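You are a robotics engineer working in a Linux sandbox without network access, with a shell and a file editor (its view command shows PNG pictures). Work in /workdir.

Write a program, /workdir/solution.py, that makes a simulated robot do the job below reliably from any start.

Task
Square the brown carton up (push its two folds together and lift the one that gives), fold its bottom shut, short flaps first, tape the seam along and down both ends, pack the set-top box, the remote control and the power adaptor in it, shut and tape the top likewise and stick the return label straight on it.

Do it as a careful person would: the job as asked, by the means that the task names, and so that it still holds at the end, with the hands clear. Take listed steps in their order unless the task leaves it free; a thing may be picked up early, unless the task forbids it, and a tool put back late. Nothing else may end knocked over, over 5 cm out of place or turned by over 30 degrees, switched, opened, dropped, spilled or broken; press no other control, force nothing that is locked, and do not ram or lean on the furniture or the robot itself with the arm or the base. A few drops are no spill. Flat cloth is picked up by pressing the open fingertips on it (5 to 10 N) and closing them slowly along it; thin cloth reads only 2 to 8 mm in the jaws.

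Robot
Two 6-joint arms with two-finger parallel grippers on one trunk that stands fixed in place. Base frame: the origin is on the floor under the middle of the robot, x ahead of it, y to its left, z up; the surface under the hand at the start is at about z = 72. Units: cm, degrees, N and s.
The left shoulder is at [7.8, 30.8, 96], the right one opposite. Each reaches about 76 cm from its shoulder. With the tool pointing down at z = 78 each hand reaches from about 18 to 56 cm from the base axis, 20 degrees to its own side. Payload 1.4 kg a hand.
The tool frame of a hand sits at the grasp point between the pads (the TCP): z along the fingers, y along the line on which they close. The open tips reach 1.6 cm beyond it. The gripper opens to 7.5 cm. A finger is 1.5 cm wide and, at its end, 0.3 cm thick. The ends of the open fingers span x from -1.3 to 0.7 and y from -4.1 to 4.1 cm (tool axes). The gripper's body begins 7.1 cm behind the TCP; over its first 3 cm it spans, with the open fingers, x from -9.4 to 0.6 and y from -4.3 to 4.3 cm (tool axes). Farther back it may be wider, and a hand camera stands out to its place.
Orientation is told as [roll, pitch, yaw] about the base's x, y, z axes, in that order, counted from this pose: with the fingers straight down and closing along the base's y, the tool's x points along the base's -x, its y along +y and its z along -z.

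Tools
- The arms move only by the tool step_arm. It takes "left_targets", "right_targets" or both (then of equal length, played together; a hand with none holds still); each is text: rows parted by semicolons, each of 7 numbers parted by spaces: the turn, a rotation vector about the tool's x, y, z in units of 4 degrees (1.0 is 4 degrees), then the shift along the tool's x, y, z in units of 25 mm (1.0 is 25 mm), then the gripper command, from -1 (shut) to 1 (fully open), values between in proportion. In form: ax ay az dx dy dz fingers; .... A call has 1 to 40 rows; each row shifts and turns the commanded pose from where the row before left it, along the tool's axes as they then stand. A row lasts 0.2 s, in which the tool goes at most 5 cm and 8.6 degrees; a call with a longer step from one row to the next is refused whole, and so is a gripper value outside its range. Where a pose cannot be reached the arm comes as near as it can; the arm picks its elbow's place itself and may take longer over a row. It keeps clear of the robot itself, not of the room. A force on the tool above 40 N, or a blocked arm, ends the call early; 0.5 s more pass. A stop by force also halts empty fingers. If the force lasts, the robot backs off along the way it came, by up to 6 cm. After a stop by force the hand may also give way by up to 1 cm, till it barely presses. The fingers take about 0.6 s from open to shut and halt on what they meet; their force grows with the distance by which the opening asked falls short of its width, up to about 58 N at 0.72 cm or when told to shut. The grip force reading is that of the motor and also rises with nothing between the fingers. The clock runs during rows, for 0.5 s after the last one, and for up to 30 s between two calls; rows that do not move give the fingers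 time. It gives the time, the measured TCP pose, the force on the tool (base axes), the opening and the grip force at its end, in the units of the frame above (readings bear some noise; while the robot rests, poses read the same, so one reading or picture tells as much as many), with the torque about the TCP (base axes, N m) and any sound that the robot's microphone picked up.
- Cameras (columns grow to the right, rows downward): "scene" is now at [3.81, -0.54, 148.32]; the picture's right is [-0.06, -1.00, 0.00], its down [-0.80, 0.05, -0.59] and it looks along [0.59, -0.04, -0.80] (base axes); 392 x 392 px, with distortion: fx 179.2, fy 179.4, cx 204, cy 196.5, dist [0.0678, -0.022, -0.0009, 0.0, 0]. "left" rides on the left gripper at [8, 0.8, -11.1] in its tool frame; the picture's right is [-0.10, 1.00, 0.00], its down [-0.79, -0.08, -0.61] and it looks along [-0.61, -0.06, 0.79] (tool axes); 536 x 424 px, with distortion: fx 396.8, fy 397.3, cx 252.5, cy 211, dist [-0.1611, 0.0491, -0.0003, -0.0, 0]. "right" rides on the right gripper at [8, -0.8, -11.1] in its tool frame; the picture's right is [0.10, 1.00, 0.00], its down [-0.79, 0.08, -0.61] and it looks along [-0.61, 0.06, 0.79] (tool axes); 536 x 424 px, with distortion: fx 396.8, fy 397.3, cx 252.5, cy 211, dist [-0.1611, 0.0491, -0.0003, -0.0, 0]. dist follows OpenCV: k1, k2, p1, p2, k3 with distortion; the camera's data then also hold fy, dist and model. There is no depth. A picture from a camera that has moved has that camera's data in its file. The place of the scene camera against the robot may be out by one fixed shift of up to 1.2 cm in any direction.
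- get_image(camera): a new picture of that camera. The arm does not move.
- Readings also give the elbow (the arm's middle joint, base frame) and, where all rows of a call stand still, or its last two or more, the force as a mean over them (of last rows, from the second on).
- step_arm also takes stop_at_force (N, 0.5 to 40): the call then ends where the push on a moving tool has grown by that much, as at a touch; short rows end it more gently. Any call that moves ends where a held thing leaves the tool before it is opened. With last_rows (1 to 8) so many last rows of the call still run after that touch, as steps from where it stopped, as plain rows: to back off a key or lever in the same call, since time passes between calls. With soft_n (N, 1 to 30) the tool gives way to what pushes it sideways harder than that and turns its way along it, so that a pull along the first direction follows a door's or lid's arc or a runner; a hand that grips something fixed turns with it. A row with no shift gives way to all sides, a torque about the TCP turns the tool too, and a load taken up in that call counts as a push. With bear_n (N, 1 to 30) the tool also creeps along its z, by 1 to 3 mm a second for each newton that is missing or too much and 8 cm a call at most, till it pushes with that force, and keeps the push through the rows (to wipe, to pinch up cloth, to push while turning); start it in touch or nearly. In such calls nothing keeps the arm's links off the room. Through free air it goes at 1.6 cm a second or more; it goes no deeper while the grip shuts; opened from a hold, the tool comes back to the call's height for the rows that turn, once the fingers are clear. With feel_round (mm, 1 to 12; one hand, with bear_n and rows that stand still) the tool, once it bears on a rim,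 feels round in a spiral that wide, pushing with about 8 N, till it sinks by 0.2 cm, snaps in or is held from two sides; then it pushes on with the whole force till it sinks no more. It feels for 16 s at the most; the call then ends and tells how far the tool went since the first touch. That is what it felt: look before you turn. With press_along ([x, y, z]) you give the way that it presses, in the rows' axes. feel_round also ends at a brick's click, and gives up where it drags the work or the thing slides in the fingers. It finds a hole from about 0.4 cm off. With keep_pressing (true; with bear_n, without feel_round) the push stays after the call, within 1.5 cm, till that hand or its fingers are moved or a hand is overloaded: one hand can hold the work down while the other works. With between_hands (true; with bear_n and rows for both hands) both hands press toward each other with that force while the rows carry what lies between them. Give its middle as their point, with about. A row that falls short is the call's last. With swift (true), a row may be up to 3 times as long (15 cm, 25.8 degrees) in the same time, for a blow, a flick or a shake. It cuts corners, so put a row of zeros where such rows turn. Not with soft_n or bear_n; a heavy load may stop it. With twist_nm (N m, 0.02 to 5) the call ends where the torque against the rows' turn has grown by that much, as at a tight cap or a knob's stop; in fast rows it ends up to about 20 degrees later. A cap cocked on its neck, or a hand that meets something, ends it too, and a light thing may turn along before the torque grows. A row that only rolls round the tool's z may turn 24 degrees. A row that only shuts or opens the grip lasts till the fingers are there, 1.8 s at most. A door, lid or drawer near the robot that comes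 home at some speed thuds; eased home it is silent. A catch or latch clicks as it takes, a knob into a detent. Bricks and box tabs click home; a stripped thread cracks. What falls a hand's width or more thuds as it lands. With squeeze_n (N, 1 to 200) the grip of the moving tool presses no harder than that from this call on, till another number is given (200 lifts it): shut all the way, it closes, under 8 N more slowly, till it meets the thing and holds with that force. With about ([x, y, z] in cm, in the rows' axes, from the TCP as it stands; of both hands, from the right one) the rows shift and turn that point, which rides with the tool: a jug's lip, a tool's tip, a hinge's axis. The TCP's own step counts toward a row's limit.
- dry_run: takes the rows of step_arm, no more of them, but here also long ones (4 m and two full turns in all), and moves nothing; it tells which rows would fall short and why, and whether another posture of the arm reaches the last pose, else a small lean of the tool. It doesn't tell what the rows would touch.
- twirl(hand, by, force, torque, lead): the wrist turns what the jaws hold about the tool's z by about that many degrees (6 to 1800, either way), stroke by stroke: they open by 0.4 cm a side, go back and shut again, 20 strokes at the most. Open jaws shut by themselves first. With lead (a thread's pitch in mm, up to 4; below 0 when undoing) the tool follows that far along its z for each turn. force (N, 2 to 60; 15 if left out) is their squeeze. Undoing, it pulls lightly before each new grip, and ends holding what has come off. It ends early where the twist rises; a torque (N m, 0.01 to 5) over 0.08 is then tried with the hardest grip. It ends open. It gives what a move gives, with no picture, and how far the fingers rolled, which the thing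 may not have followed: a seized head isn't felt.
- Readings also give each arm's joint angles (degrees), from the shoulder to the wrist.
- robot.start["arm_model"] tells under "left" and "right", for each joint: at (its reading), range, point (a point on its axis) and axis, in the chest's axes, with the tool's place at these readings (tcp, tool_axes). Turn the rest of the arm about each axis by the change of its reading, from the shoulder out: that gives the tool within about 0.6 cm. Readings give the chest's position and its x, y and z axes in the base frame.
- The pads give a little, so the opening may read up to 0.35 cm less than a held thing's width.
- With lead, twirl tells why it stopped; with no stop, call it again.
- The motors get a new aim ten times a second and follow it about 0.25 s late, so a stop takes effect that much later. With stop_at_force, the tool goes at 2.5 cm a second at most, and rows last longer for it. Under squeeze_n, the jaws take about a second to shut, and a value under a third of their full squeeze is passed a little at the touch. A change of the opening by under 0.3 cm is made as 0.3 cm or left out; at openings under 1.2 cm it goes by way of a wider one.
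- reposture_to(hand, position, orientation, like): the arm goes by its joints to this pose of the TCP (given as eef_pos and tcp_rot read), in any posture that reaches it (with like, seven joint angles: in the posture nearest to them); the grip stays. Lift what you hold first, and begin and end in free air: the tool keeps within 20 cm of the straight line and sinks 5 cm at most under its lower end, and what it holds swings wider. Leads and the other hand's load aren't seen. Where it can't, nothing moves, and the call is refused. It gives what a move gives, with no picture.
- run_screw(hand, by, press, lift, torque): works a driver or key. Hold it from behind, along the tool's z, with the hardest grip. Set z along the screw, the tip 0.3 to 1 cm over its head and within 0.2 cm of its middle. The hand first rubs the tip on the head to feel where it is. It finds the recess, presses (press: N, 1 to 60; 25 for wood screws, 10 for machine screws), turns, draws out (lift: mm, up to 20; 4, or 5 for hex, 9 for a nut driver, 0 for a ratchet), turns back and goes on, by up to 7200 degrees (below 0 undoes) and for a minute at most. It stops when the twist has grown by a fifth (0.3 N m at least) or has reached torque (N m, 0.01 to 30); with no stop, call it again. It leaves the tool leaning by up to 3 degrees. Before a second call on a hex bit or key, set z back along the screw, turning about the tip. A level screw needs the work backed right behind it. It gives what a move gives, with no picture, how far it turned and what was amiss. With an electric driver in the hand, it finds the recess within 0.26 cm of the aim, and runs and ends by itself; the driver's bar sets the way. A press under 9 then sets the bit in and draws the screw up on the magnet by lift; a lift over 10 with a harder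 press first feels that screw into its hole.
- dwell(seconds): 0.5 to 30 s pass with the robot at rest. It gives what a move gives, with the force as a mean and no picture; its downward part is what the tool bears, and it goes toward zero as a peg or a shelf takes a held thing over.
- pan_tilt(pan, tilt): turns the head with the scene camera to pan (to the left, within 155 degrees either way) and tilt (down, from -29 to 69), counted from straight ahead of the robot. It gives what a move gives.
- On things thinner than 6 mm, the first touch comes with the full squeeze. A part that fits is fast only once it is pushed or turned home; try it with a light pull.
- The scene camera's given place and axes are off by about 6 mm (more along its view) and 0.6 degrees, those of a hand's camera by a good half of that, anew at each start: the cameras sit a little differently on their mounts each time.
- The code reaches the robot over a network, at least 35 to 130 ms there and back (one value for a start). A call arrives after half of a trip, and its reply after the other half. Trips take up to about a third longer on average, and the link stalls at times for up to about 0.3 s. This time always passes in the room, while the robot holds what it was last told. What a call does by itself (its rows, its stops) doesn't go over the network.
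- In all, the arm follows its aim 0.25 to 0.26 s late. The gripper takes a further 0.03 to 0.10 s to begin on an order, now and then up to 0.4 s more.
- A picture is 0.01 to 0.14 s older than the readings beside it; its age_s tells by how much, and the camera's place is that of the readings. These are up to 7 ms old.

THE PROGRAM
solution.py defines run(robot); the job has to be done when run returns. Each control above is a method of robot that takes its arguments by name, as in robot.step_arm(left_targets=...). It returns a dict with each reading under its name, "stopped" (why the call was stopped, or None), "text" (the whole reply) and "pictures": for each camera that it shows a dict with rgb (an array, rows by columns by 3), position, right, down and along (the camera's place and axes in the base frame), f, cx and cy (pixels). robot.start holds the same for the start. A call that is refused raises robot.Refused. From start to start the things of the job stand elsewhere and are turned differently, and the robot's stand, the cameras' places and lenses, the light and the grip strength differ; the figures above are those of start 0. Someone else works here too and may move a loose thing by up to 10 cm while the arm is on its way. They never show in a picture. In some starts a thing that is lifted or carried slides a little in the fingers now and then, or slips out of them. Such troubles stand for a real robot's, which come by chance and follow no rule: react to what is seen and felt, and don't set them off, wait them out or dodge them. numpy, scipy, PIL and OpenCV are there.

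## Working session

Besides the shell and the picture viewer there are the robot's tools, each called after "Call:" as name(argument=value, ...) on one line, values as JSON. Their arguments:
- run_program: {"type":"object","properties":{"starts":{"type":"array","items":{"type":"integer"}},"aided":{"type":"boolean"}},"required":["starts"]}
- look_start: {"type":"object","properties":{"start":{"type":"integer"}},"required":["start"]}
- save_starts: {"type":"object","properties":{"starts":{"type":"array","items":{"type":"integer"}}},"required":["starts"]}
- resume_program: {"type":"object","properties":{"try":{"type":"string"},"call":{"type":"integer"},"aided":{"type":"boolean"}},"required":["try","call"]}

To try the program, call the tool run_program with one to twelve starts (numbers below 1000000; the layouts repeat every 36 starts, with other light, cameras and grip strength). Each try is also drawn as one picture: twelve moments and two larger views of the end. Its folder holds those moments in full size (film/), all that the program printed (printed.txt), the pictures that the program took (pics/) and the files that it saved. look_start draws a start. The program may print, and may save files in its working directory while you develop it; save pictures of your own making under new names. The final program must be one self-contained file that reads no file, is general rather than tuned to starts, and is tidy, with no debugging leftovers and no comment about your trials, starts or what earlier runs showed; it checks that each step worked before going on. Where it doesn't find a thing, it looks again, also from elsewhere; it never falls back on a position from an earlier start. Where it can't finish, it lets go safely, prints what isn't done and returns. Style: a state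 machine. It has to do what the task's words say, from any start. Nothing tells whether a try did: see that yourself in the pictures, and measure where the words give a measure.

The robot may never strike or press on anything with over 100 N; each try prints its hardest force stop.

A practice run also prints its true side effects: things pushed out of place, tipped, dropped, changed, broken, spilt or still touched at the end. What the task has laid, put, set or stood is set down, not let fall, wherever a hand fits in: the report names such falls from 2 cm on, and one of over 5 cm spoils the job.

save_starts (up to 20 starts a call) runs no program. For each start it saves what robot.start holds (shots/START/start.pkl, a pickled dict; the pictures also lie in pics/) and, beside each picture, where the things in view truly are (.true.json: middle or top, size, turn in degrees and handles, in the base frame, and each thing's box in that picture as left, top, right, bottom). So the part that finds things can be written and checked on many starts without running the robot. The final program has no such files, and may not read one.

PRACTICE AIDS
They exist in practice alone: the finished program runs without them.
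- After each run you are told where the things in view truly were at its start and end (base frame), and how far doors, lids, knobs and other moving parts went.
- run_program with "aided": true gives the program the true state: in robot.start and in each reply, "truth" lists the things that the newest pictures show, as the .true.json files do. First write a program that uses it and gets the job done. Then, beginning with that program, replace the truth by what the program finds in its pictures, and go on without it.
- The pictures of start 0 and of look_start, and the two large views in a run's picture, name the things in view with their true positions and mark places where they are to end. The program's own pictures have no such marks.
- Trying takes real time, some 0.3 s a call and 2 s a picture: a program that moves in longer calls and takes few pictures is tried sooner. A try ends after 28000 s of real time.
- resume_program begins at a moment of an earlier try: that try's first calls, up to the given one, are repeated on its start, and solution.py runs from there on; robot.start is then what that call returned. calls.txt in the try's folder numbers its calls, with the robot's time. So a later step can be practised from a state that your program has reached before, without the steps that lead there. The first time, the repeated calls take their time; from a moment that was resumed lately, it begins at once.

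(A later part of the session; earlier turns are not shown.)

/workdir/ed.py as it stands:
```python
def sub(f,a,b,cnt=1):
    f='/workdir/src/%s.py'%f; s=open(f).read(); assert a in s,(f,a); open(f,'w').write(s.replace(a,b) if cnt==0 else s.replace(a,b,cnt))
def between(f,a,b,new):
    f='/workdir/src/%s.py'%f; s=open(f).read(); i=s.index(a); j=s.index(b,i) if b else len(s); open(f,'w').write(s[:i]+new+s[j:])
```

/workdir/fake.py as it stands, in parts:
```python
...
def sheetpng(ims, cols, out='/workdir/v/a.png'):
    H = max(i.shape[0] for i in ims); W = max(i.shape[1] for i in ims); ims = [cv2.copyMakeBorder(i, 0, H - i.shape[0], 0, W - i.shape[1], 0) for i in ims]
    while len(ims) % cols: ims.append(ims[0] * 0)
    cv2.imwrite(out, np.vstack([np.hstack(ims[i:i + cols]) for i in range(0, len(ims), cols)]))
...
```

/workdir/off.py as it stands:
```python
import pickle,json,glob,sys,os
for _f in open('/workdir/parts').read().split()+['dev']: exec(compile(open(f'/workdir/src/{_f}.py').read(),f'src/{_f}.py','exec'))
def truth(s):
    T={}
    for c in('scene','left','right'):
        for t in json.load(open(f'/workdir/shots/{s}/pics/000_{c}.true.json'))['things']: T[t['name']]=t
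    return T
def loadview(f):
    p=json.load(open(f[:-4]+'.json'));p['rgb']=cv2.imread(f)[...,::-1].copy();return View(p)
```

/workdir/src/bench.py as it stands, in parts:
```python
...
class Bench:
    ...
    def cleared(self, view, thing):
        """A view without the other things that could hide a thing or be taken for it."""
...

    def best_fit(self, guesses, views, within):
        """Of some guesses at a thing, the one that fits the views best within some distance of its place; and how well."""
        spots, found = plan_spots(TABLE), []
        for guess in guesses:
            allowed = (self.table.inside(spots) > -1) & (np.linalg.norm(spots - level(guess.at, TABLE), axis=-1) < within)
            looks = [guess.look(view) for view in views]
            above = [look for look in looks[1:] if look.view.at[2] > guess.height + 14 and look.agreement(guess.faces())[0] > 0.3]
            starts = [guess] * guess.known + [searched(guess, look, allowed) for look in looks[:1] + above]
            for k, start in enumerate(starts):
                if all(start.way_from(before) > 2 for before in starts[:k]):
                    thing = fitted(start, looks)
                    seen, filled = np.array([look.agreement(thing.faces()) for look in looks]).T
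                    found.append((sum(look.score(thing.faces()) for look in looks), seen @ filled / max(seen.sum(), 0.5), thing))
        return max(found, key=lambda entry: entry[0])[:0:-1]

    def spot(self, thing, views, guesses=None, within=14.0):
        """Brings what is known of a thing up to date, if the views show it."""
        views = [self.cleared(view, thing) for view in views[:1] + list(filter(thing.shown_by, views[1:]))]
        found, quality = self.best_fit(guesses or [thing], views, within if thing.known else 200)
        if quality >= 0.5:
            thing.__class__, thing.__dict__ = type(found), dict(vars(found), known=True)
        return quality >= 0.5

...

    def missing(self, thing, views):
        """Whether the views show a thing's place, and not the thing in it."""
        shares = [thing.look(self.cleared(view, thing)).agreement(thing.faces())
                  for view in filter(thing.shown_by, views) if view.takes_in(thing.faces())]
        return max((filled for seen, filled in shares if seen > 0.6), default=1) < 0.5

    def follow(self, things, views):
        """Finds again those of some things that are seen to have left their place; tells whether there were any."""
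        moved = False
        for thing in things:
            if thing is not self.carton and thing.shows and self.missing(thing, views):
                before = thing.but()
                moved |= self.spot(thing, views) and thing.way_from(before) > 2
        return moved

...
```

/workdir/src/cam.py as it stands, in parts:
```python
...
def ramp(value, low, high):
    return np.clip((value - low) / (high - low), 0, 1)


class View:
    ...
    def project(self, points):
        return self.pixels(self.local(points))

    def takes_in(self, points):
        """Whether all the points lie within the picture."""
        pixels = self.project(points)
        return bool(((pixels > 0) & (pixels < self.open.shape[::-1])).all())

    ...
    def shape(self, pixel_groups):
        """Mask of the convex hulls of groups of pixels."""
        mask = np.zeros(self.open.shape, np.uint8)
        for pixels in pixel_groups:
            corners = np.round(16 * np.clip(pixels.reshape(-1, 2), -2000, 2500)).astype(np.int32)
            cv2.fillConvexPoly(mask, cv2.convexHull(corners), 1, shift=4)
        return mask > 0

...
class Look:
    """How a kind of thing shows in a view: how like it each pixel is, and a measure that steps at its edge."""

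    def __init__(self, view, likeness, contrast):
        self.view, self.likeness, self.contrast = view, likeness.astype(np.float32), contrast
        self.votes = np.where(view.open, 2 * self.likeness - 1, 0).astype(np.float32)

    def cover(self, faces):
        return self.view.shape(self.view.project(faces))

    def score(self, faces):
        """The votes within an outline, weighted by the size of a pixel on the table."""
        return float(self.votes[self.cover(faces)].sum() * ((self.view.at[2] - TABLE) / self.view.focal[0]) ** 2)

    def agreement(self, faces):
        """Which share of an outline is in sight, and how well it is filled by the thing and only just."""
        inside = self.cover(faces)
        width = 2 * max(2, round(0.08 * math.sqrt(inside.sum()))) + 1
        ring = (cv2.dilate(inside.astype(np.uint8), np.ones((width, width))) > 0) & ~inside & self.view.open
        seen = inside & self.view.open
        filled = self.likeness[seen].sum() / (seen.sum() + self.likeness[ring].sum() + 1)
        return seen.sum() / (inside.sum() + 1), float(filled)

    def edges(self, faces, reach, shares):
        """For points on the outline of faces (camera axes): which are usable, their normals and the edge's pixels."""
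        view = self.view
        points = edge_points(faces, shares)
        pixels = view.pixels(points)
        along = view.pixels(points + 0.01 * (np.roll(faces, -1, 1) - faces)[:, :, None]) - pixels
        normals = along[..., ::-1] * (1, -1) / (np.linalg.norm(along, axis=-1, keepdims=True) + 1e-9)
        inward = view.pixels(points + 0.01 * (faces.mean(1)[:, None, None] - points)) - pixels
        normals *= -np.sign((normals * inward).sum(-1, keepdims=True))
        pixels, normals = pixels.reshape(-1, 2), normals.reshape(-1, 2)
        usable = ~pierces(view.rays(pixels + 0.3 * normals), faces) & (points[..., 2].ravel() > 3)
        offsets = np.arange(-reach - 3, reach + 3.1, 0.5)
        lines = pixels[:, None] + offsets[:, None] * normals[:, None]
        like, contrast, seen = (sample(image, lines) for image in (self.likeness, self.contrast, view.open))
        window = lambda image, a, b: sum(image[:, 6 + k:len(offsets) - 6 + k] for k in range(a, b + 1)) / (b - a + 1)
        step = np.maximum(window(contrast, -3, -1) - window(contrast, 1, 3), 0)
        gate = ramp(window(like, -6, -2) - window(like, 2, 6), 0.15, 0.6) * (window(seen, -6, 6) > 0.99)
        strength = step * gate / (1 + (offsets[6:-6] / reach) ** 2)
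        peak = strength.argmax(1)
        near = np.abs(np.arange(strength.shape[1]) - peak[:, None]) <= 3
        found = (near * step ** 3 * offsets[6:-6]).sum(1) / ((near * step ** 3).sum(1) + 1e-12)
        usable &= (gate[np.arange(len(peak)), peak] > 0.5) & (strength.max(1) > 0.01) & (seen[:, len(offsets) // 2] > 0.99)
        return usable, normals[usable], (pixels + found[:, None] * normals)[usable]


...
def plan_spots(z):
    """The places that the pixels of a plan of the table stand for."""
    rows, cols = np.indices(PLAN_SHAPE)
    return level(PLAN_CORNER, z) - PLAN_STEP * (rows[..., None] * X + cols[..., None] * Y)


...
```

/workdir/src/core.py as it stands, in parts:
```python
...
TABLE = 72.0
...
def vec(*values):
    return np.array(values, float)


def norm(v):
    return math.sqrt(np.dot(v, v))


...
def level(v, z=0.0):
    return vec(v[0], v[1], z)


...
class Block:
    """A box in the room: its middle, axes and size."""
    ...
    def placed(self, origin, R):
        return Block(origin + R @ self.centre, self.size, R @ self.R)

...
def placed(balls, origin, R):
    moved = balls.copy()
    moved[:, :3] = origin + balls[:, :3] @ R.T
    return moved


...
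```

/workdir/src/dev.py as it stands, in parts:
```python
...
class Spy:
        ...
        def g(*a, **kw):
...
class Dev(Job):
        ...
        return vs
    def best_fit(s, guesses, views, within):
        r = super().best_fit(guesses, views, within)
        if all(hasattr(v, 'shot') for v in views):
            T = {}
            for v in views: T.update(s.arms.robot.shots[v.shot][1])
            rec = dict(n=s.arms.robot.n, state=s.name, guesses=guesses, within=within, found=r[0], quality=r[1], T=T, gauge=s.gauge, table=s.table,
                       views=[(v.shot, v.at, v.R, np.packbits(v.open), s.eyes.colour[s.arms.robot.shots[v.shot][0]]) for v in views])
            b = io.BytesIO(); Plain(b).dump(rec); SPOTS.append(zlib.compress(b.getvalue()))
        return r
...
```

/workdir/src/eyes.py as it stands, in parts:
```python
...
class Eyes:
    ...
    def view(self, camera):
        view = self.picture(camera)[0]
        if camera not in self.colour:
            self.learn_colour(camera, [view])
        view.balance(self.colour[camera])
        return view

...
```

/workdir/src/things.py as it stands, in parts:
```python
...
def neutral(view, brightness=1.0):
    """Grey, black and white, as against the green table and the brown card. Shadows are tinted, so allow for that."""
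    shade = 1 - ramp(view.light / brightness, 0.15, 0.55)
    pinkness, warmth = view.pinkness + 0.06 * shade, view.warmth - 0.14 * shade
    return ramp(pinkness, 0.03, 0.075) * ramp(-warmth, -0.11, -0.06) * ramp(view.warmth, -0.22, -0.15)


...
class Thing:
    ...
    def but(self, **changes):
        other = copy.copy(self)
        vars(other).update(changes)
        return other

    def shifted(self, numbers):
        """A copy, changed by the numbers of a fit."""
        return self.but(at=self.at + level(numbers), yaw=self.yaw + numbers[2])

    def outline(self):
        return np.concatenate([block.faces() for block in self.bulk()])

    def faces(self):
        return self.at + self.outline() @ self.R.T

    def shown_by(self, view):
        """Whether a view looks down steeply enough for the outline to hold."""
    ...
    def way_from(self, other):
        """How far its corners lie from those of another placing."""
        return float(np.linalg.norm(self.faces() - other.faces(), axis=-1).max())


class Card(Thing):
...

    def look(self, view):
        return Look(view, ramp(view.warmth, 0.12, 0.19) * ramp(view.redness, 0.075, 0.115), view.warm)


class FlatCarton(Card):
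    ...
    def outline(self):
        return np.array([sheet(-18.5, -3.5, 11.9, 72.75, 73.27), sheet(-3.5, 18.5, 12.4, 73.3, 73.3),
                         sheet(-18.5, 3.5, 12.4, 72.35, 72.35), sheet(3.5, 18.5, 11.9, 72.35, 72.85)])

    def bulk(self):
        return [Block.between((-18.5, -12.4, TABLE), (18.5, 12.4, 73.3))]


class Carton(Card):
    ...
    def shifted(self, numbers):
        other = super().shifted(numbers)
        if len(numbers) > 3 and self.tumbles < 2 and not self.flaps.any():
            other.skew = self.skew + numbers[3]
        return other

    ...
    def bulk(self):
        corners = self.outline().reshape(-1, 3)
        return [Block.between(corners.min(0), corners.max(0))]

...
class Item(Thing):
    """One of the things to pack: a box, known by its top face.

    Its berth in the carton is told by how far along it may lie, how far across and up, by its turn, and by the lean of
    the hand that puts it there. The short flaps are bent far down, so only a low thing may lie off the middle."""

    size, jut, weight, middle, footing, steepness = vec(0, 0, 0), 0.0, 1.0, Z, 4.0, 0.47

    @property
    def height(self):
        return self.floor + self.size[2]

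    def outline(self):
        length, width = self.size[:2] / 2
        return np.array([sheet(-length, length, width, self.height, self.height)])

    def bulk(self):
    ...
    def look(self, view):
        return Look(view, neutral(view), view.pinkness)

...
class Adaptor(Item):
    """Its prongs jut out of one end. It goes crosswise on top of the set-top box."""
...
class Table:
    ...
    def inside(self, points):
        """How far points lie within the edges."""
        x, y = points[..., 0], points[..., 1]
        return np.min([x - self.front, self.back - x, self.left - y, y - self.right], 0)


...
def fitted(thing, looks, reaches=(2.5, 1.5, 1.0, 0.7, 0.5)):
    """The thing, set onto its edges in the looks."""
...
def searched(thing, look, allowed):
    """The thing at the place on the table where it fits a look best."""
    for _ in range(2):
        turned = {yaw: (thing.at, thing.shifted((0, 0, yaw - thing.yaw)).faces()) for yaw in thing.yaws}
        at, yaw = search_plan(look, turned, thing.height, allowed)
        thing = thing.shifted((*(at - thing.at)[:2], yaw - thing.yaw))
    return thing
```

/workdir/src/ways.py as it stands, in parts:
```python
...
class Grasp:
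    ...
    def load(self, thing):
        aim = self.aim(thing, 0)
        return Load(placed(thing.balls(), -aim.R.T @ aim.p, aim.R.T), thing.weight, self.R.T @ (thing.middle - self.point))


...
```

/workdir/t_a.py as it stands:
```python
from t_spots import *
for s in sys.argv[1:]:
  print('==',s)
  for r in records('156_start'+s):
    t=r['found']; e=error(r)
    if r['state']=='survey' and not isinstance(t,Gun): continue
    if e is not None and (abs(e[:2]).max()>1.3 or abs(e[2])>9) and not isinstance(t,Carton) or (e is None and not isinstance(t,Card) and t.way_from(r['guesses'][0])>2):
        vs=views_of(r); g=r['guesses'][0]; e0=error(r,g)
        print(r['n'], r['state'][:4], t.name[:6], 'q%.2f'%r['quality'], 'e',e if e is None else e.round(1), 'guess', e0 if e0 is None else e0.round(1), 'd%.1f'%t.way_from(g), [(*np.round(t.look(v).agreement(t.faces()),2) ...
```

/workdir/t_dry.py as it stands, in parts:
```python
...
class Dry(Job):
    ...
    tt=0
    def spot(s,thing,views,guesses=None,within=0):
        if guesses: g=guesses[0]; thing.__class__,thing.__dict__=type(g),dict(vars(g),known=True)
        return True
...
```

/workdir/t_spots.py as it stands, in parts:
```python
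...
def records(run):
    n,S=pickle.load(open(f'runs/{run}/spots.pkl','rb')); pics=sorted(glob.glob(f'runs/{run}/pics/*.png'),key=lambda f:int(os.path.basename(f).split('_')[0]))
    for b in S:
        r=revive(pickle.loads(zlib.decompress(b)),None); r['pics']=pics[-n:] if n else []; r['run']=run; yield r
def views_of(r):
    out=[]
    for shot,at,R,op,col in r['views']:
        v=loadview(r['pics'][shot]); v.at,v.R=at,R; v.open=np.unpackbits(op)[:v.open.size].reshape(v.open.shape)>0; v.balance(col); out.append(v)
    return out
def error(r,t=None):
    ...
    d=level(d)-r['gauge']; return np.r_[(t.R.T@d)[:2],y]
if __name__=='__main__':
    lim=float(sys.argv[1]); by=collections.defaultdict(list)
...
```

Call:
resume_program(try="156_start2", call=164, aided=true)

```text
start 2: the program ran to its end; ended at 375 s after 62 calls; force stops 0; side effects: none; picture: runs/158_start2/film.png
truly, at the start (base frame, cm): set-top box middle [27.1, 12.0, 73.4], turned 79.0 degrees; brown carton inside top [35.9, -13.5, 79.8], turned -89.0 degrees; remote control middle [44.3, 14.0, 73.0], turned -1.0 degrees; power adaptor middle [38.8, 6.1, 73.5], turned -13.0 degrees; return label middle [58.0, 9.2, 79.5], turned -99.0 degrees; brown carton front bottom flap middle [31.4, -13.6, 72.2], turned to 0.0 degrees (shut 90.0, open 0.0); brown carton left bottom flap middle [31.8, -10.1, 72.8], turned to 0.0 degrees (shut 90.0, open 0.0); brown carton back bottom flap middle [31.7, -28.6, 73.1], turned to 0.0 degrees (shut 90.0, open 0.0); brown carton left wall middle [40.0, -9.9, 72.8], turned to 2.0 degrees (shut 90.0, open 0.0); brown carton back wall middle [40.3, -28.4, 73.1], turned to 178.0 degrees (shut 90.0, open 0.0); brown carton left top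 flap middle [48.3, -9.8, 72.8], turned to 0.0 degrees (shut 90.0, open 0.0); brown carton front top flap middle [48.7, -13.3, 72.2], turned to 0.0 degrees (shut 90.0, open 0.0); brown carton back top flap middle [48.9, -28.3, 73.1], turned to 0.0 degrees (shut 90.0, open 0.0); blue tape gun middle [44.7, -49.7, 74.9], turned 7.0 degrees
truly, at the end (base frame, cm): return label middle [58.0, 9.2, 79.5], turned -99.0 degrees; blue tape gun middle [43.9, -59.5, 74.9], turned 16.0 degrees; brown carton right bottom flap middle [51.3, -21.3, 88.7], turned to 91.2 degrees (shut 90.0, open 0.0); brown carton right wall middle [54.0, -24.1, 84.4], turned to 87.4 degrees (shut 90.0, open 0.0); brown carton left bottom flap middle [40.3, -11.5, 88.4], turned to 95.8 degrees (shut 90.0, open 0.0); brown carton right top flap middle [53.9, -24.1, 76.2], turned to -0.0 degrees (shut 90.0, open 0.0); brown carton back bottom flap middle [49.2, -13.3, 91.5], turned to 53.3 degrees (shut 90.0, open 0.0)
truly, parts that move: brown carton front bottom flap turns from 90 (shut) to 0 (open) degrees: 0 at the start, 0 to 90.4 on the way, 53.3 at the end; brown carton left bottom flap turns from 90 (shut) to 0 (open) degrees: 0 at the start, 0 to 157.5 on the way, 95.8 at the end; brown carton back bottom flap turns from 90 (shut) to 0 (open) degrees: 0 at the start, 0 to 90.3 on the way, 53.3 at the end; brown carton left wall turns from 90 (shut) to 0 (open) degrees: 2 at the start, 2 to 135 on the way, 87.4 at the end; brown carton back wall turns from 90 (shut) to 0 (open) degrees: 178 at the start, 45 to 178 on the way, 92.6 at the end; brown carton left top flap turns from 90 (shut) to 0 (open) degrees: 0 at the start, 0 to 0 on the way, -0 at the end; brown carton front top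 flap turns from 90 (shut) to 0 (open) degrees: 0 at the start, -1.1 to 1.6 on the way, -0.1 at the end; brown carton back top flap turns from 90 (shut) to 0 (open) degrees: 0 at the start, -0.2 to 2.5 on the way, 1.3 at the end
    c[44.2 -15.3 84.4] v[0.0 0.0 -1.0] 88/90 f96,91,1,0
    c[44.2 -15.2 84.4] v[0.0 0.0 -1.0] 88/90 f96,91,1,0
    c[44.5 -16.2 84.4] v[-0.0 0.0 -1.0] 89/90 f96,91,1,0
    c[44.4 -17.3 84.4] v[-0.0 0.0 -1.0] 89/90 f96,91,1,0
    c[44.4 -17.3 84.4] v[-0.0 0.0 -1.0] 89/90 f96,91,1,0
    c[44.4 -17.3 84.4] v[-0.0 0.0 -1.0] 89/90 f96,91,1,0
    c[44.4 -17.3 84.4] v[-0.0 0.0 -1.0] 89/90 f96,91,1,0
    c[44.4 -17.3 84.4] v[-0.0 0.0 -1.0] 89/90 f96,91,1,0
lag-0.9..-0.1>90     c[44.4 -17.5 84.4] v[-0.0 0.0 -1.0] 87/90 f96,91,1,90
    c[44.4 -17.5 84.4] v[-0.0 0.0 -1.0] 87/90 f96,91,1,90
lag-0.8..-0.0>90     c[44.6 -17.4 84.4] v[-0.0 0.0 -1.0] 87/90 f96,91,53,53
164 fold_long: T1 @44,-17,138 e[-0.2 0.2 0.0 1.4] w87/90 f96,91,53,53
Not done: shut and tape its bottom
```

```bash
cd /workdir; for s in 4 11 25 7; do awk '{c[$4]++} END {for (k in c) printf "%s %d ", k, c[k]; print ""}' runs/156_start$s/calls.txt; tail -1 runs/156_start$s/calls.txt; done; (python t_a.py 16 6 7 > /tmp/a1.txt &  python t_a.py 12 25 4 11 2 > /tmp/a2.txt; wait); cat /tmp/a1.txt /tmp/a2.txt | cut -c1-200
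```

```text
get_image 170 pan_tilt 2 step_arm 566 dwell 5 
743 1253.6 s pan_tilt
get_image 177 pan_tilt 2 step_arm 642 dwell 5 
826 1399.9 s pan_tilt
get_image 204 pan_tilt 2 step_arm 703 dwell 5 
914 1631.9 s pan_tilt
get_image 189 pan_tilt 2 step_arm 664 dwell 6 
861 1429.4 s pan_tilt
== 16
93 make power  q0.90 e [ 1.3 -0.1 -1.6] guess [ 0.9 -0.   0.1] d0.6 [(0.47, 0.84, 0.85, 53), (1.0, 0.92, 0.8, 44)]
109 make power  q0.67 e [  0.1  -1.9 -13.5] guess [-0.4 -0.  -1. ] d9.1 [(0.98, 0.67, 0.55, 47)]
490 pack power  q0.59 e [-0.2 -2.3 -4.7] guess [  0.1  -1.9 -13.5] d1.0 [(0.95, 0.59, 0.66, 47)]
500 pack power  q0.59 e [0.8 2.3 9. ] guess [-0.2 -0.1 -1.5] d3.2 [(0.97, 0.59, 0.57, 47)]
513 pack power  q0.58 e [-0.3 -2.4 -4.3] guess [-0.2 -0.  -0. ] d9.4 [(0.94, 0.58, 0.59, 47)]
524 pack power  q0.57 e [-0.3 -2.4 -4.5] guess [-0.3 -0.1 -0.7] d9.6 [(0.96, 0.57, 0.56, 47)]
== 6
100 squa power  q0.65 e [  1.6  -3.5 -77.8] guess [0.9 0.1 0.5] d8.1 [(0.75, 0.65, 0.44, 51)]
111 squa power  q0.67 e [  2.7  -3.6 -89.7] guess [0.9 0.1 0.1] d8.1 [(0.78, 0.67, 0.44, 51)]
122 squa power  q0.65 e [  2.2  -3.6 -89.1] guess [0.9 0.1 0.5] d8.0 [(0.79, 0.65, 0.43, 50)]
131 squa power  q0.68 e [  2.2  -3.4 -88.4] guess [0.9 0.1 0.2] d7.8 [(0.84, 0.68, 0.45, 50)]
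141 squa power  q0.69 e [  1.7  -3.7 -81. ] guess [0.9 0.1 0.5] d8.2 [(0.81, 0.69, 0.43, 50)]
152 squa power  q0.69 e [  2.1  -3.8 -83. ] guess [0.9 0.1 0.2] d8.3 [(0.79, 0.69, 0.41, 51)]
== 7
40 surv tape g q0.71 e [ 0.8 -1.5 -0.7] guess [ 0.   0.4 -0.5] d2.0 [(1.0, 0.71, 0.39, 46)]
552 pack power  q0.49 e [ 0.2  1.2 38.3] guess [-0.9  0.1 -0. ] d3.5 [(0.38, 0.66, 0.45, 49)]
558 pack power  q0.12 e [-0.9  1.2 33.8] guess [-0.9  0.1 -0. ] d2.9 [(0.16, 0.39, 0.57, 49)]
== 12
3 surv tape g q0.68 e None guess None d38.0 [(1.0, 0.68, 0.0, 43)]
40 surv tape g q0.70 e None guess None d3.1 [(1.0, 0.7, 0.2, 42)]
400 pack set-to q0.83 e [ 2.3 -0.5  0.2] guess [ 0.3 -0.4 -0.5] d2.0 [(0.01, 0.0, 0.0, 63), (0.69, 0.84, 0.87, 53)]
475 pack power  q0.64 e [ -1.    0.4 -29. ] guess [-0.7  0.1 -0.6] d2.4 [(0.36, 0.67, 0.5, 54), (1.0, 0.63, 0.72, 34)]
481 pack power  q0.69 e [ 0.4  2.  34.2] guess [ -0.9   0.3 -28. ] d5.0 [(0.44, 0.78, 0.77, 54)]
500 pack power  q0.11 e [-0.4  1.  20.4] guess [-0.  -0.4 -1.3] d2.8 [(0.1, 0.54, 0.08, 53)]
523 pack power  q0.85 e [-2.6 -0.5  0. ] guess [-1.1 -0.5  0.5] d1.5 [(0.0, 0.0, 0.0, 61), (1.0, 0.85, 0.88, 52)]
== 25
3 surv tape g q0.67 e None guess None d35.0 [(1.0, 0.67, 0.0, 43)]
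74 make power  q0.80 e [ 1.1  0.1 36.2] guess [ 8.2 -2.   5.6] d9.7 [(0.26, 0.7, 0.0, 46), (1.0, 0.82, 0.01, 26)]
428 pack remote q0.94 e [-1.7  0.3  1.7] guess [-0.3  0.2  0.9] d1.4 [(0.0, 0.0, 0.0, 56), (0.87, 0.94, 0.86, 40)]
432 pack remote q0.00 e [-1.7  0.3  1.7] guess [-1.7  0.3  1.7] d0.0 [(0.0, 0.0, 0.0, 56)]
479 pack power  q0.76 e [ 1.  -0.2 13.1] guess [ 1.1  0.1 36.2] d2.2 [(0.98, 0.76, 0.62, 46)]
637 pack power  q0.79 e [ 1.9 -0.4  0.1] guess [ 0.7 -0.1 -2.1] d1.3 [(0.62, 0.69, 0.73, 48), (1.0, 0.84, 0.77, 57)]
643 pack power  q0.73 e [ 2.3 -0.4 -0.5] guess [ 1.9 -0.4  0.1] d0.4 [(0.43, 0.53, 0.58, 48), (1.0, 0.83, 0.81, 49)]
== 4
== 11
411 pack remote q0.74 e [-1.3  0.3  3.4] guess [-0.8  0.1  0.6] d0.8 [(0.82, 0.7, 0.75, 57), (1.0, 0.78, 0.71, 66)]
414 pack remote q0.73 e [-1.4  0.4  6.4] guess [-1.3  0.3  3.4] d0.4 [(0.74, 0.75, 0.76, 57), (1.0, 0.71, 0.71, 60)]
== 2
40 surv tape g q0.68 e [-1.9 -0.8 -0.5] guess [-0.4 -0.1 -1. ] d1.8 [(1.0, 0.68, 0.5, 49)]
```

```bash
cd /workdir; cat > t_b.py <<'E'
from t_spots import *
def crop(v,t,g=None,size=240):
    c=v.project(level(t.at,t.height)[None])[0]; half=11*v.focal[0]/norm(level(t.at,t.height)-v.at); sc=size/(2*half)
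    M=np.array([[sc,0,size/2-sc*c[0]],[0,sc,size/2-sc*c[1]]])
    a=cv2.warpAffine(np.clip(v.rgb[...,::-1]*150*(.6+.4*v.open[...,None]),0,255).astype(np.uint8),M,(size,size),flags=cv2.INTER_CUBIC)
    b=cv2.warpAffine(np.repeat((t.look(v).likeness*(60+195*v.open))[...,None],3,-1).astype(np.uint8),M,(size,size))
    for im in (a,b):
        for x,col in ((t,(0,255,255)),(g,(0,0,255))):
            if x is not None:
                for q in v.project(x.faces()): cv2.polylines(im,[np.round((q@M[:,:2].T+M[:,2])*16).astype(np.int32)],True,col,1,cv2.LINE_AA,4)
    return np.vstack([a,b])
if __name__=='__main__':
    ims=[]
    for s,n in (('16',500),('6',100),('12',400),('12',523),('25',428),('25',637)):
        r=[r for r in records('156_start'+s) if r['n']==n and isinstance(r['found'],Item)][0]
        ims.append(crop(views_of(r)[-1],r['found'],r['guesses'][0]))
    sheetpng(ims,6)
E
python t_b.py; cp t_b.py t_crop.py
```

```text
(no output)
```

View /workdir/v/a.png

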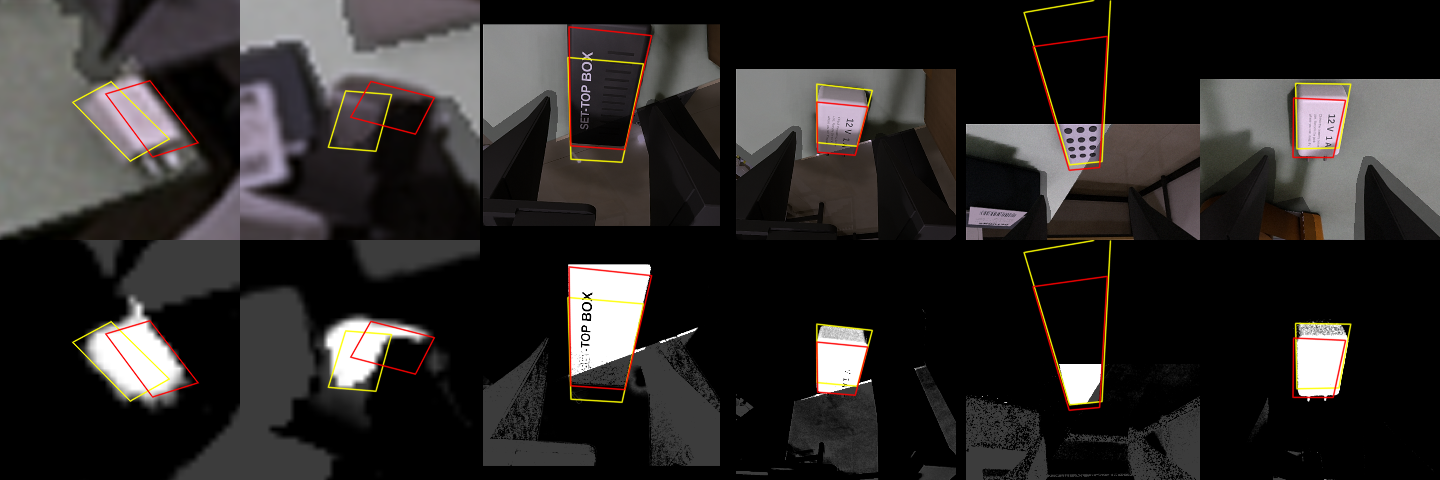

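```bash
cd /workdir; cat > t_c.py <<'E'
from t_spots import *
import off,time
G=sys.modules[Item.__module__].__dict__
def box(s): return Block((s.floor+s.size[2]/2)*Z,s.size).faces()
top=Item.outline; alook=Adaptor.look
def lowlook(s,view): return Look(view, neutral(view, 1.7) * ramp(view.light, 0.16, 0.26), np.log(view.light + 0.1) + 6 * view.pinkness)
def lowlook2(s,view): return Look(view, neutral(view, 1.7) * ramp(view.light, 0.16, 0.26), view.pinkness+0.03*np.log(view.light + 0.1))
VAR={'cur':(top,top,alook),'box':(box,box,alook),'boxlow':(top,box,lowlook),'boxlow2':(top,box,lowlook2)}
runs=sorted(glob.glob('runs/156_start*'))[int(sys.argv[1])::2]
res=collections.defaultdict(list); b=object.__new__(Bench)
for d in runs:
  for r in records(d[5:]):
    t=r['found']
    if not isinstance(t,Item) or t.floor>TABLE or error(r) is None: continue
    vs=views_of(r); b.table=r['table']; g=r['guesses'][0]
    if g.known:
        e=error(r,g); 
        if abs(e[:2]).max()>1.2 or abs(e[2])>6: g=g.but(at=g.at-g.R@level(e),yaw=g.yaw-e[2])
    for name,(o1,o2,lk) in VAR.items():
        if name.startswith('boxlow') and not isinstance(t,Adaptor): continue
        Item.outline=o1; Adaptor.outline=o2; Adaptor.look=lk
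        f,q=b.best_fit([g],vs,r['within'])
        res[t.name[:3],len(vs)>1,name].append((*error(r,f),q,int(d.split('start')[1]),r['n']))
pickle.dump(dict(res),open(f'/tmp/res{sys.argv[1]}.pkl','wb'))
E
cat > t_d.py <<'E'
import pickle,numpy as np,collections
np.set_printoptions(precision=2,suppress=True,linewidth=200)
R=collections.defaultdict(list)
for k in (0,1):
    for key,v in pickle.load(open(f'/tmp/res{k}.pkl','rb')).items(): R[key]+=v
for key in sorted(R):
    E=np.array(R[key]); ok=E[E[:,3]>=0.5]; bad=ok[(abs(ok[:,:2]).max(1)>1.4)|(abs(ok[:,2])>8)]
    print(*key,len(E),len(ok),'rms',np.sqrt((ok[:,:3]**2).mean(0)),'q',ok[:,3].mean().round(2),'bad',' '.join('%d:%d(%.1f,%.1f,%.0f)'%(*b[4:],*b[:3]) for b in bad[:9]))
E
export OMP_NUM_THREADS=1; time (python t_c.py 0 & python t_c.py 1; wait); python t_d.py
```

```text
pow False box 67 61 rms [10.72 10.53 51.82] q 0.67 bad 11:3(-0.7,-1.0,-12) 11:466(0.3,-0.2,-8) 16:3(2.9,-0.2,-6) 16:40(3.6,-0.9,-6) 16:490(-1.4,-0.2,-28) 16:524(-1.4,-0.1,-17) 25:3(-0.7,-1.1,30) 25:40(-16.8,23.8,82) 25:479(-16.1,16.6,84)
pow False boxlow 67 61 rms [10.72 10.52 52.27] q 0.67 bad 11:3(-0.7,-1.0,-12) 11:466(0.3,-0.2,-8) 16:3(2.9,-0.2,-6) 16:40(3.6,-0.9,-6) 16:109(-1.4,0.4,-6) 16:490(-1.4,-0.2,-28) 16:524(-1.4,-0.1,-17) 25:3(-0.7,-1.1,30) 25:40(-16.8,23.8,82)
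pow False boxlow2 67 61 rms [10.51 10.57 52.39] q 0.68 bad 11:3(-0.8,-0.9,-10) 16:3(2.8,-0.2,-6) 16:40(3.4,-0.9,-5) 16:490(-1.0,-0.2,-27) 16:524(-1.2,-0.1,-19) 25:3(-0.5,-1.0,29) 25:40(-16.8,23.7,81) 25:479(-15.8,16.6,84) 25:491(-15.4,17.3,87)
pow False cur 67 64 rms [ 1.2   1.37 26.5 ] q 0.76 bad 11:3(-2.2,-0.2,1) 16:40(1.7,-0.8,0) 16:109(0.1,-1.9,-13) 16:490(-0.3,-2.3,-4) 16:500(0.8,2.3,9) 16:513(-0.3,-2.4,-4) 16:524(-0.3,-2.4,-4) 35:40(-2.1,1.5,-6) 6:3(1.4,0.0,0)
pow True box 31 31 rms [ 1.19  0.92 23.8 ] q 0.75 bad 16:93(2.5,-0.1,-1) 16:96(2.6,-0.1,-2) 25:495(-1.8,-1.9,54) 25:505(0.3,-1.0,47) 25:517(-1.1,-1.7,64) 25:530(0.3,-1.3,35) 25:572(2.4,1.7,63) 25:596(-1.4,-1.8,42) 25:607(-1.1,-1.5,37)
pow True boxlow 31 31 rms [ 1.2   1.05 23.97] q 0.77 bad 16:93(2.8,-0.2,1) 16:96(2.7,-0.2,-2) 25:486(1.1,-2.2,-4) 25:495(-2.0,-2.0,55) 25:505(0.1,-1.1,48) 25:517(-1.0,-1.7,64) 25:530(0.3,-1.4,36) 25:572(2.4,1.7,63) 25:596(-1.2,-1.6,39)
pow True boxlow2 31 31 rms [ 1.13  0.81 20.4 ] q 0.77 bad 16:93(2.4,-0.2,-1) 16:96(2.8,-0.3,1) 25:495(-1.7,-1.9,56) 25:505(0.4,-1.1,44) 25:530(0.3,-1.2,40) 25:572(2.2,1.8,61) 25:596(-0.8,-1.6,35) 25:607(-0.8,-1.4,33) 25:619(1.0,-2.0,-8)
pow True cur 31 31 rms [1.09 0.31 8.38] q 0.84 bad 25:74(1.1,0.1,36) 25:637(1.9,-0.4,0) 25:643(2.3,-0.4,-1) 12:475(-1.0,0.4,-29) 12:523(-2.6,-0.5,0)
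rem False box 36 34 rms [ 6.18 10.75  4.85] q 0.79 bad 16:40(1.5,-0.9,-1) 25:40(2.2,0.2,2) 12:3(1.7,1.6,5) 2:3(-1.8,1.5,-0) 26:3(-35.4,62.5,-16) 26:40(1.7,1.6,3) 4:3(1.6,0.1,5) 7:3(1.7,-0.4,-3) 7:40(2.1,-1.8,-3)
rem False cur 36 34 rms [0.61 0.68 0.9 ] q 0.86 bad 35:40(-1.5,-0.5,-1) 12:3(0.2,1.6,0) 26:3(-1.8,-0.5,2) 26:40(0.3,1.4,1) 7:40(0.4,-1.6,-1)
rem True box 25 25 rms [0.83 0.28 3.14] q 0.87 bad 25:428(-1.8,0.3,2) 12:423(0.8,-0.1,13) 12:426(1.7,0.1,1)
rem True cur 25 25 rms [0.72 0.3  1.78] q 0.89 bad 25:428(-1.7,0.3,2)
set False box 37 35 rms [0.83 0.82 7.06] q 0.64 bad 16:429(-0.6,-0.8,15) 25:40(-0.2,-1.9,8) 25:363(0.2,-1.0,9) 35:94(1.1,0.9,-20) 6:3(0.1,-1.0,10) 6:40(-0.8,-0.7,9) 12:3(1.0,1.6,2) 2:3(-0.8,-1.5,-8) 26:3(-0.2,0.6,10)
set False cur 37 36 rms [0.69 0.71 1.33] q 0.73 bad 35:40(1.2,1.5,-0) 26:3(1.7,1.9,-2)
set True box 29 29 rms [0.78 0.41 1.48] q 0.81 bad 
set True cur 29 29 rms [0.7  0.38 1.51] q 0.83 bad 12:400(2.3,-0.5,0)
real	2m18.591s
user	3m47.121s
sys	0m0.972s
```

```bash
cd /workdir; sed -n '/^def search_plan/,$p' src/cam.py; cat > /tmp/e.py <<'E'
from ed import *
sub('cam','''    """How a kind of thing shows in a view: how like it each pixel is, and a measure that steps at its edge."""

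    def __init__(self, view, likeness, contrast):
        self.view, self.likeness, self.contrast = view, likeness.astype(np.float32), contrast
''','''    """How a kind of thing shows in a view: how like it each pixel is, and a measure that steps at its edge.

    If only its first few faces are sure to look so, the others count neither for nor against it."""

    def __init__(self, view, likeness, contrast, sure=None):
        self.view, self.likeness, self.contrast, self.sure = view, likeness.astype(np.float32), contrast, sure
''')
sub('cam','''        return self.view.shape(self.view.project(faces))
''','''        return self.view.shape(self.view.project(faces[:self.sure]))
''')
sub('cam','''        inside = self.cover(faces)
        width = 2 * max(2, round(0.08 * math.sqrt(inside.sum()))) + 1
        ring = (cv2.dilate(inside.astype(np.uint8), np.ones((width, width))) > 0) & ~inside & self.view.open
''','''        inside, whole = self.cover(faces), self.view.shape(self.view.project(faces))
        width = 2 * max(2, round(0.08 * math.sqrt(inside.sum()))) + 1
        ring = (cv2.dilate(inside.astype(np.uint8), np.ones((width, width))) > 0) & ~whole & self.view.open
''')
sub('cam','''        offsets = np.arange(-reach - 3''','''        usable[len(faces[:self.sure]) * 4 * len(shares):] = False
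        offsets = np.arange(-reach - 3''')
sub('things','thing.shifted((0, 0, yaw - thing.yaw)).faces())','thing.shifted((0, 0, yaw - thing.yaw)).faces()[:look.sure])')
sub('things','''    size, jut, weight, middle, footing, steepness = vec(0, 0, 0), 0.0, 1.0, Z, 4.0, 0.47
''','''    size, jut, weight, middle, footing, steepness = vec(0, 0, 0), 0.0, 1.0, Z, 4.0, 0.47
    yaws = property(lambda self: self.yaw + np.arange(-90, 90, 6.0))
''')
E
python - < /tmp/e.py
cat > t_c.py <<'E'
from t_spots import *
def box(s):
    f=Block((s.floor+s.size[2]/2)*Z,s.size).faces(); return f[::-1]
top=Item.outline; looks={C:C.look for C in (SetTopBox,Remote,Adaptor)}
def sure(C):
    def f(s,v): l=looks[C](s,v); l.sure=1; return l
    return f
runs=sorted(glob.glob('runs/156_start*'))[int(sys.argv[1])::2]
res=collections.defaultdict(list); b=object.__new__(Bench)
for d in runs:
  for r in records(d[5:]):
    t=r['found']
    if not isinstance(t,Item) or t.floor>TABLE or error(r) is None or (r['n']<5): continue
    vs=views_of(r); b.table=r['table']; g=r['guesses'][0]
    if g.known and r['n']>41:
        e=error(r,g); 
        if abs(e[:2]).max()>1.2 or abs(e[2])>6: g=g.but(at=g.at-g.R@level(e),yaw=g.yaw-e[2])
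    for name in ('cur','far'):
        Item.outline=top if name=='cur' else box; type(t).look=looks[type(t)] if name=='cur' else sure(type(t))
        f,q=b.best_fit([g],vs,r['within'])
        res[t.name[:3],len(vs)>1,name].append((*error(r,f),q,int(d.split('start')[1]),r['n']))
pickle.dump(dict(res),open(f'/tmp/res{sys.argv[1]}.pkl','wb'))
E
export OMP_NUM_THREADS=1; time (python t_c.py 0 & python t_c.py 1; wait); python t_d.py
```

```text
def search_plan(look, outlines, z, allowed):
    """Where on the table an outline fits best. The outlines are faces about a middle: {yaw: (middle, faces)}."""
    view, best = look.view, (-np.inf, None, None)
    votes = plan(view, look.votes, z)
    for yaw, (middle, faces) in outlines.items():
        spots = np.clip((level(middle, z) - view.on_level(view.project(faces), z))[..., 1::-1], -45, 45) / PLAN_STEP
        half = int(np.abs(spots).max()) + 5
        inside = np.zeros((2 * half + 1,) * 2, np.uint8)
        for face in spots:
            cv2.fillConvexPoly(inside, np.round(16 * (face + half)).astype(np.int32), 1, shift=4)
        pattern = 1.5 * inside - 0.5 * cv2.dilate(inside, np.ones((7, 7)))
        score = np.where(allowed, cv2.filter2D(votes, -1, pattern, borderType=cv2.BORDER_CONSTANT), -np.inf)
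        row, col = np.unravel_index(score.argmax(), score.shape)
        if score[row, col] > best[0]:
            best = (score[row, col], PLAN_CORNER - PLAN_STEP * vec(row, col, 0), float(yaw))
    return best[1:]
pow False cur 57 54 rms [ 1.24  1.42 29.08] q 0.76 bad 16:40(1.7,-0.8,0) 16:109(-0.1,1.9,-13) 16:490(0.8,-1.8,-24) 16:500(0.9,1.9,19) 16:513(0.3,2.4,-4) 16:524(-0.6,1.8,-26) 35:40(-2.1,1.5,-7) 6:100(-1.9,3.5,-81) 6:111(-2.7,3.6,-90)
pow False far 57 55 rms [ 1.17  1.44 31.71] q 0.82 bad 16:40(1.7,-0.8,0) 16:109(0.1,1.7,-12) 16:490(0.9,-0.0,-35) 16:500(0.8,1.7,18) 16:513(-0.4,0.7,-12) 16:524(-0.9,-0.3,-37) 25:584(-0.1,1.9,89) 35:40(-2.2,1.7,-8) 6:100(-1.8,4.1,-80)
pow True cur 31 31 rms [1.08 0.32 7.66] q 0.84 bad 25:74(0.8,0.5,31) 25:637(1.9,-0.4,0) 25:643(2.3,-0.4,-1) 12:475(-1.0,0.3,-29) 12:523(-2.6,-0.5,0)
pow True far 31 31 rms [0.91 0.33 3.67] q 0.92 bad 16:93(1.5,-0.1,-1) 16:96(1.5,-0.1,-1) 25:74(0.9,-0.4,16) 12:475(0.1,-0.2,-11) 7:578(-1.4,-0.5,-0)
rem False cur 26 24 rms [0.55 0.62 0.83] q 0.86 bad 35:40(-1.5,-0.4,-1) 26:40(0.3,1.4,1) 7:40(0.4,-1.6,-1)
rem False far 26 24 rms [0.62 0.64 1.36] q 0.84 bad 35:40(-1.7,-0.3,-1) 2:40(-1.0,-1.5,-0) 26:40(0.2,1.4,2) 7:40(0.3,-1.5,-2)
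rem True cur 25 25 rms [0.72 0.3  1.78] q 0.89 bad 25:428(-1.7,0.3,2)
rem True far 25 25 rms [0.9  0.29 1.74] q 0.89 bad 11:414(-1.5,0.4,6) 16:465(-2.4,0.7,1) 25:428(-1.7,0.3,2)
set False cur 27 26 rms [0.65 0.62 1.3 ] q 0.74 bad 35:40(1.2,1.5,-0)
set False far 27 26 rms [0.83 0.65 1.53] q 0.73 bad 35:40(1.3,1.5,-0) 4:369(-2.1,0.1,-2)
set True cur 29 29 rms [0.7  0.38 1.51] q 0.83 bad 12:400(2.3,-0.5,0)
set True far 29 29 rms [0.61 0.4  1.28] q 0.84 bad 
real	1m25.969s
user	2m33.905s
sys	0m0.622s
```

```bash
cd /workdir; cat > /tmp/e.py <<'E'
from ed import *
sub('things','''    def look(self, view):
        return Look(view, neutral(view, 1.7) * ramp(view.light, 0.3, 0.4), np.log(view.light + 0.1) + 6 * view.pinkness)
''','''    def outline(self):
        """Its top comes first; its sides look white only where the light falls on them."""
        return self.bulk()[0].placed(0 * X, np.eye(3)).faces()[::-1]

    def look(self, view):
        return Look(view, neutral(view, 1.7) * ramp(view.light, 0.3, 0.4), np.log(view.light + 0.1) + 6 * view.pinkness, 1)
'''.replace("self.bulk()[0].placed(0 * X, np.eye(3))","Block((self.floor + self.size[2] / 2) * Z, self.size)"))
between('bench','    def best_fit(','    def spot(','''    def best_fit(self, guesses, views, within):
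        """Of some guesses at a thing, the one that fits the views best within some distance of its place; and how well.

        An item shows few edges, so it counts as lying where it did unless another place fits clearly better."""
        def quality(thing):
            seen, filled = np.array([look.agreement(thing.faces()) for look in looks]).T
            return seen @ filled / max(seen.sum(), 0.5)

        spots, found = plan_spots(TABLE), []
        for guess in guesses:
            allowed = (self.table.inside(spots) > -1) & (np.linalg.norm(spots - level(guess.at, TABLE), axis=-1) < within)
            looks = [guess.look(view) for view in views]
            above = [look for look in looks[1:] if look.view.at[2] > guess.height + 14 and look.agreement(guess.faces())[0] > 0.3]
            starts = [guess] * guess.known + [searched(guess, look, allowed) for look in looks[:1] + above]
            for k, start in enumerate(starts):
                if all(start.way_from(before) > 2 for before in starts[:k]):
                    thing = fitted(start, looks)
                    stays = isinstance(guess, Item) and guess.known and thing.way_from(guess) > 1.3 and quality(thing) < quality(guess) + 0.15
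                    found.append((sum(look.score(thing.faces()) for look in looks), quality(thing), guess if stays else thing))
        return max(found, key=lambda entry: entry[0])[:0:-1]

''')
between('bench','    def missing(','    def follow(','''    def missing(self, thing, views):
        """Whether the views show a thing's place, and in it some bare table instead of the thing."""
        gone = []
        for view in filter(thing.shown_by, views):
            look = thing.look(self.cleared(view, thing))
            seen, filled = look.agreement(thing.faces())
            if seen > 0.6 and view.takes_in(thing.faces()):
                bare = (1 - neutral(view)) * (1 - look.likeness) * (view.light > 0.3)
                gone.append(filled < 0.5 and bare[look.cover(thing.faces()) & look.view.open].mean() > 0.25)
        return bool(gone) and all(gone)

''')
E
python - < /tmp/e.py
cat > t_c.py <<'E'
from t_spots import *
runs=sorted(glob.glob('runs/156_start*'))[int(sys.argv[1])::2]
res=collections.defaultdict(list); b=object.__new__(Bench); b.cleared=lambda v,t: v
for d in runs:
  for r in records(d[5:]):
    t=r['found']
    if not isinstance(t,Item) or t.floor>TABLE or error(r) is None or (r['n']<41): continue
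    vs=views_of(r); b.table=r['table']; g=r['guesses'][0]
    e=error(r,g); big=abs(e[:2]).max()>3
    if not big and (abs(e[:2]).max()>1.2 or abs(e[2])>6): g=g.but(at=g.at-g.R@level(e),yaw=g.yaw-e[2])
    f,q=b.best_fit([g],vs,r['within'])
    res[t.name[:3],len(vs)>1,'new'].append((*error(r,f),q,int(d.split('start')[1]),r['n']))
    m=b.missing(g,vs)
    if m or big: print(d[9:],r['n'],t.name,'missing',m,e.round(1))
    if len(vs)==1 and r['n']%3==0:
        print(''.join('TF'[not b.missing(g.but(at=g.at+g.R@vec(*o,0)),vs)] for o in ((0,4),(0,-4),(8,0),(-5,5))),end=' ')
pickle.dump(dict(res),open(f'/tmp/res{sys.argv[1]}.pkl','wb'))
E
export OMP_NUM_THREADS=1; time (python t_c.py 0 & python t_c.py 1; wait); python t_d.py
```

```text
TTFT TTTF start12 486 power adaptor missing True [-6.2  6.3 13.2]
TTTT start4 363 set-top box missing False [-3.7  2.8  3.4]
TTFF FTTF TTTT FFFT TTTF TTTT TFTT FFFT TTFT TTTT TTTF TFTT TFFF start25 74 power adaptor missing False [ 8.2 -2.   5.6]
TTFT FFFF TTTT start25 491 power adaptor missing True [-14.8  12.7  13.1]
start25 501 power adaptor missing True [-19.5  33.5  -0.7]
TTTT start25 511 power adaptor missing True [-17.3  34.7   2.9]
start25 523 power adaptor missing True [-19.2  33.9  -1.2]
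start25 535 power adaptor missing True [-16.   15.6  -0.8]
start25 547 power adaptor missing True [-12.8  15.3  -1. ]
start25 565 power adaptor missing True [-19.4  13.6  -1.3]
start25 577 power adaptor missing True [-19.1  14.   -0. ]
start25 589 power adaptor missing True [-19.2  13.8  -0.6]
start25 601 power adaptor missing True [-15.2  13.4   1.6]
start25 612 power adaptor missing True [-11.4  12.8   3.4]
TTFT TTFT FTFT start6 104 power adaptor missing True [  1.6  -3.5 -77.8]
FTFF start6 115 power adaptor missing True [  2.7  -3.6 -89.7]
start6 126 power adaptor missing True [  2.2  -3.6 -89.1]
TFFT start6 135 power adaptor missing True [  2.2  -3.4 -88.4]
TFFT FTFF start6 145 power adaptor missing True [  1.7  -3.7 -81. ]
pow False new 47 45 rms [ 1.05  1.45 31.3 ] q 0.8 bad 6:100(-1.8,4.1,-80) 6:111(-2.5,3.8,-87) 6:122(-1.5,3.6,-80) 6:131(-2.0,3.6,-84) 6:141(-1.4,4.1,-77) 6:152(-2.4,3.7,-87) 12:481(0.6,1.9,37) 7:552(0.2,1.8,42)
pow True new 31 31 rms [0.92 0.33 3.01] q 0.92 bad 16:93(1.5,-0.1,-1) 16:96(1.5,-0.1,-1) 25:74(0.9,-0.4,16) 7:578(-1.4,-0.5,-0)
rem False new 16 14 rms [0.3  0.14 0.86] q 0.87 bad 
rem True new 25 25 rms [0.58 0.29 1.24] q 0.89 bad 
set False new 17 16 rms [0.46 0.47 1.45] q 0.74 bad 
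set True new 29 29 rms [0.53 0.38 1.44] q 0.83 bad 
real	0m38.964s
user	1m8.637s
sys	0m0.430s
```

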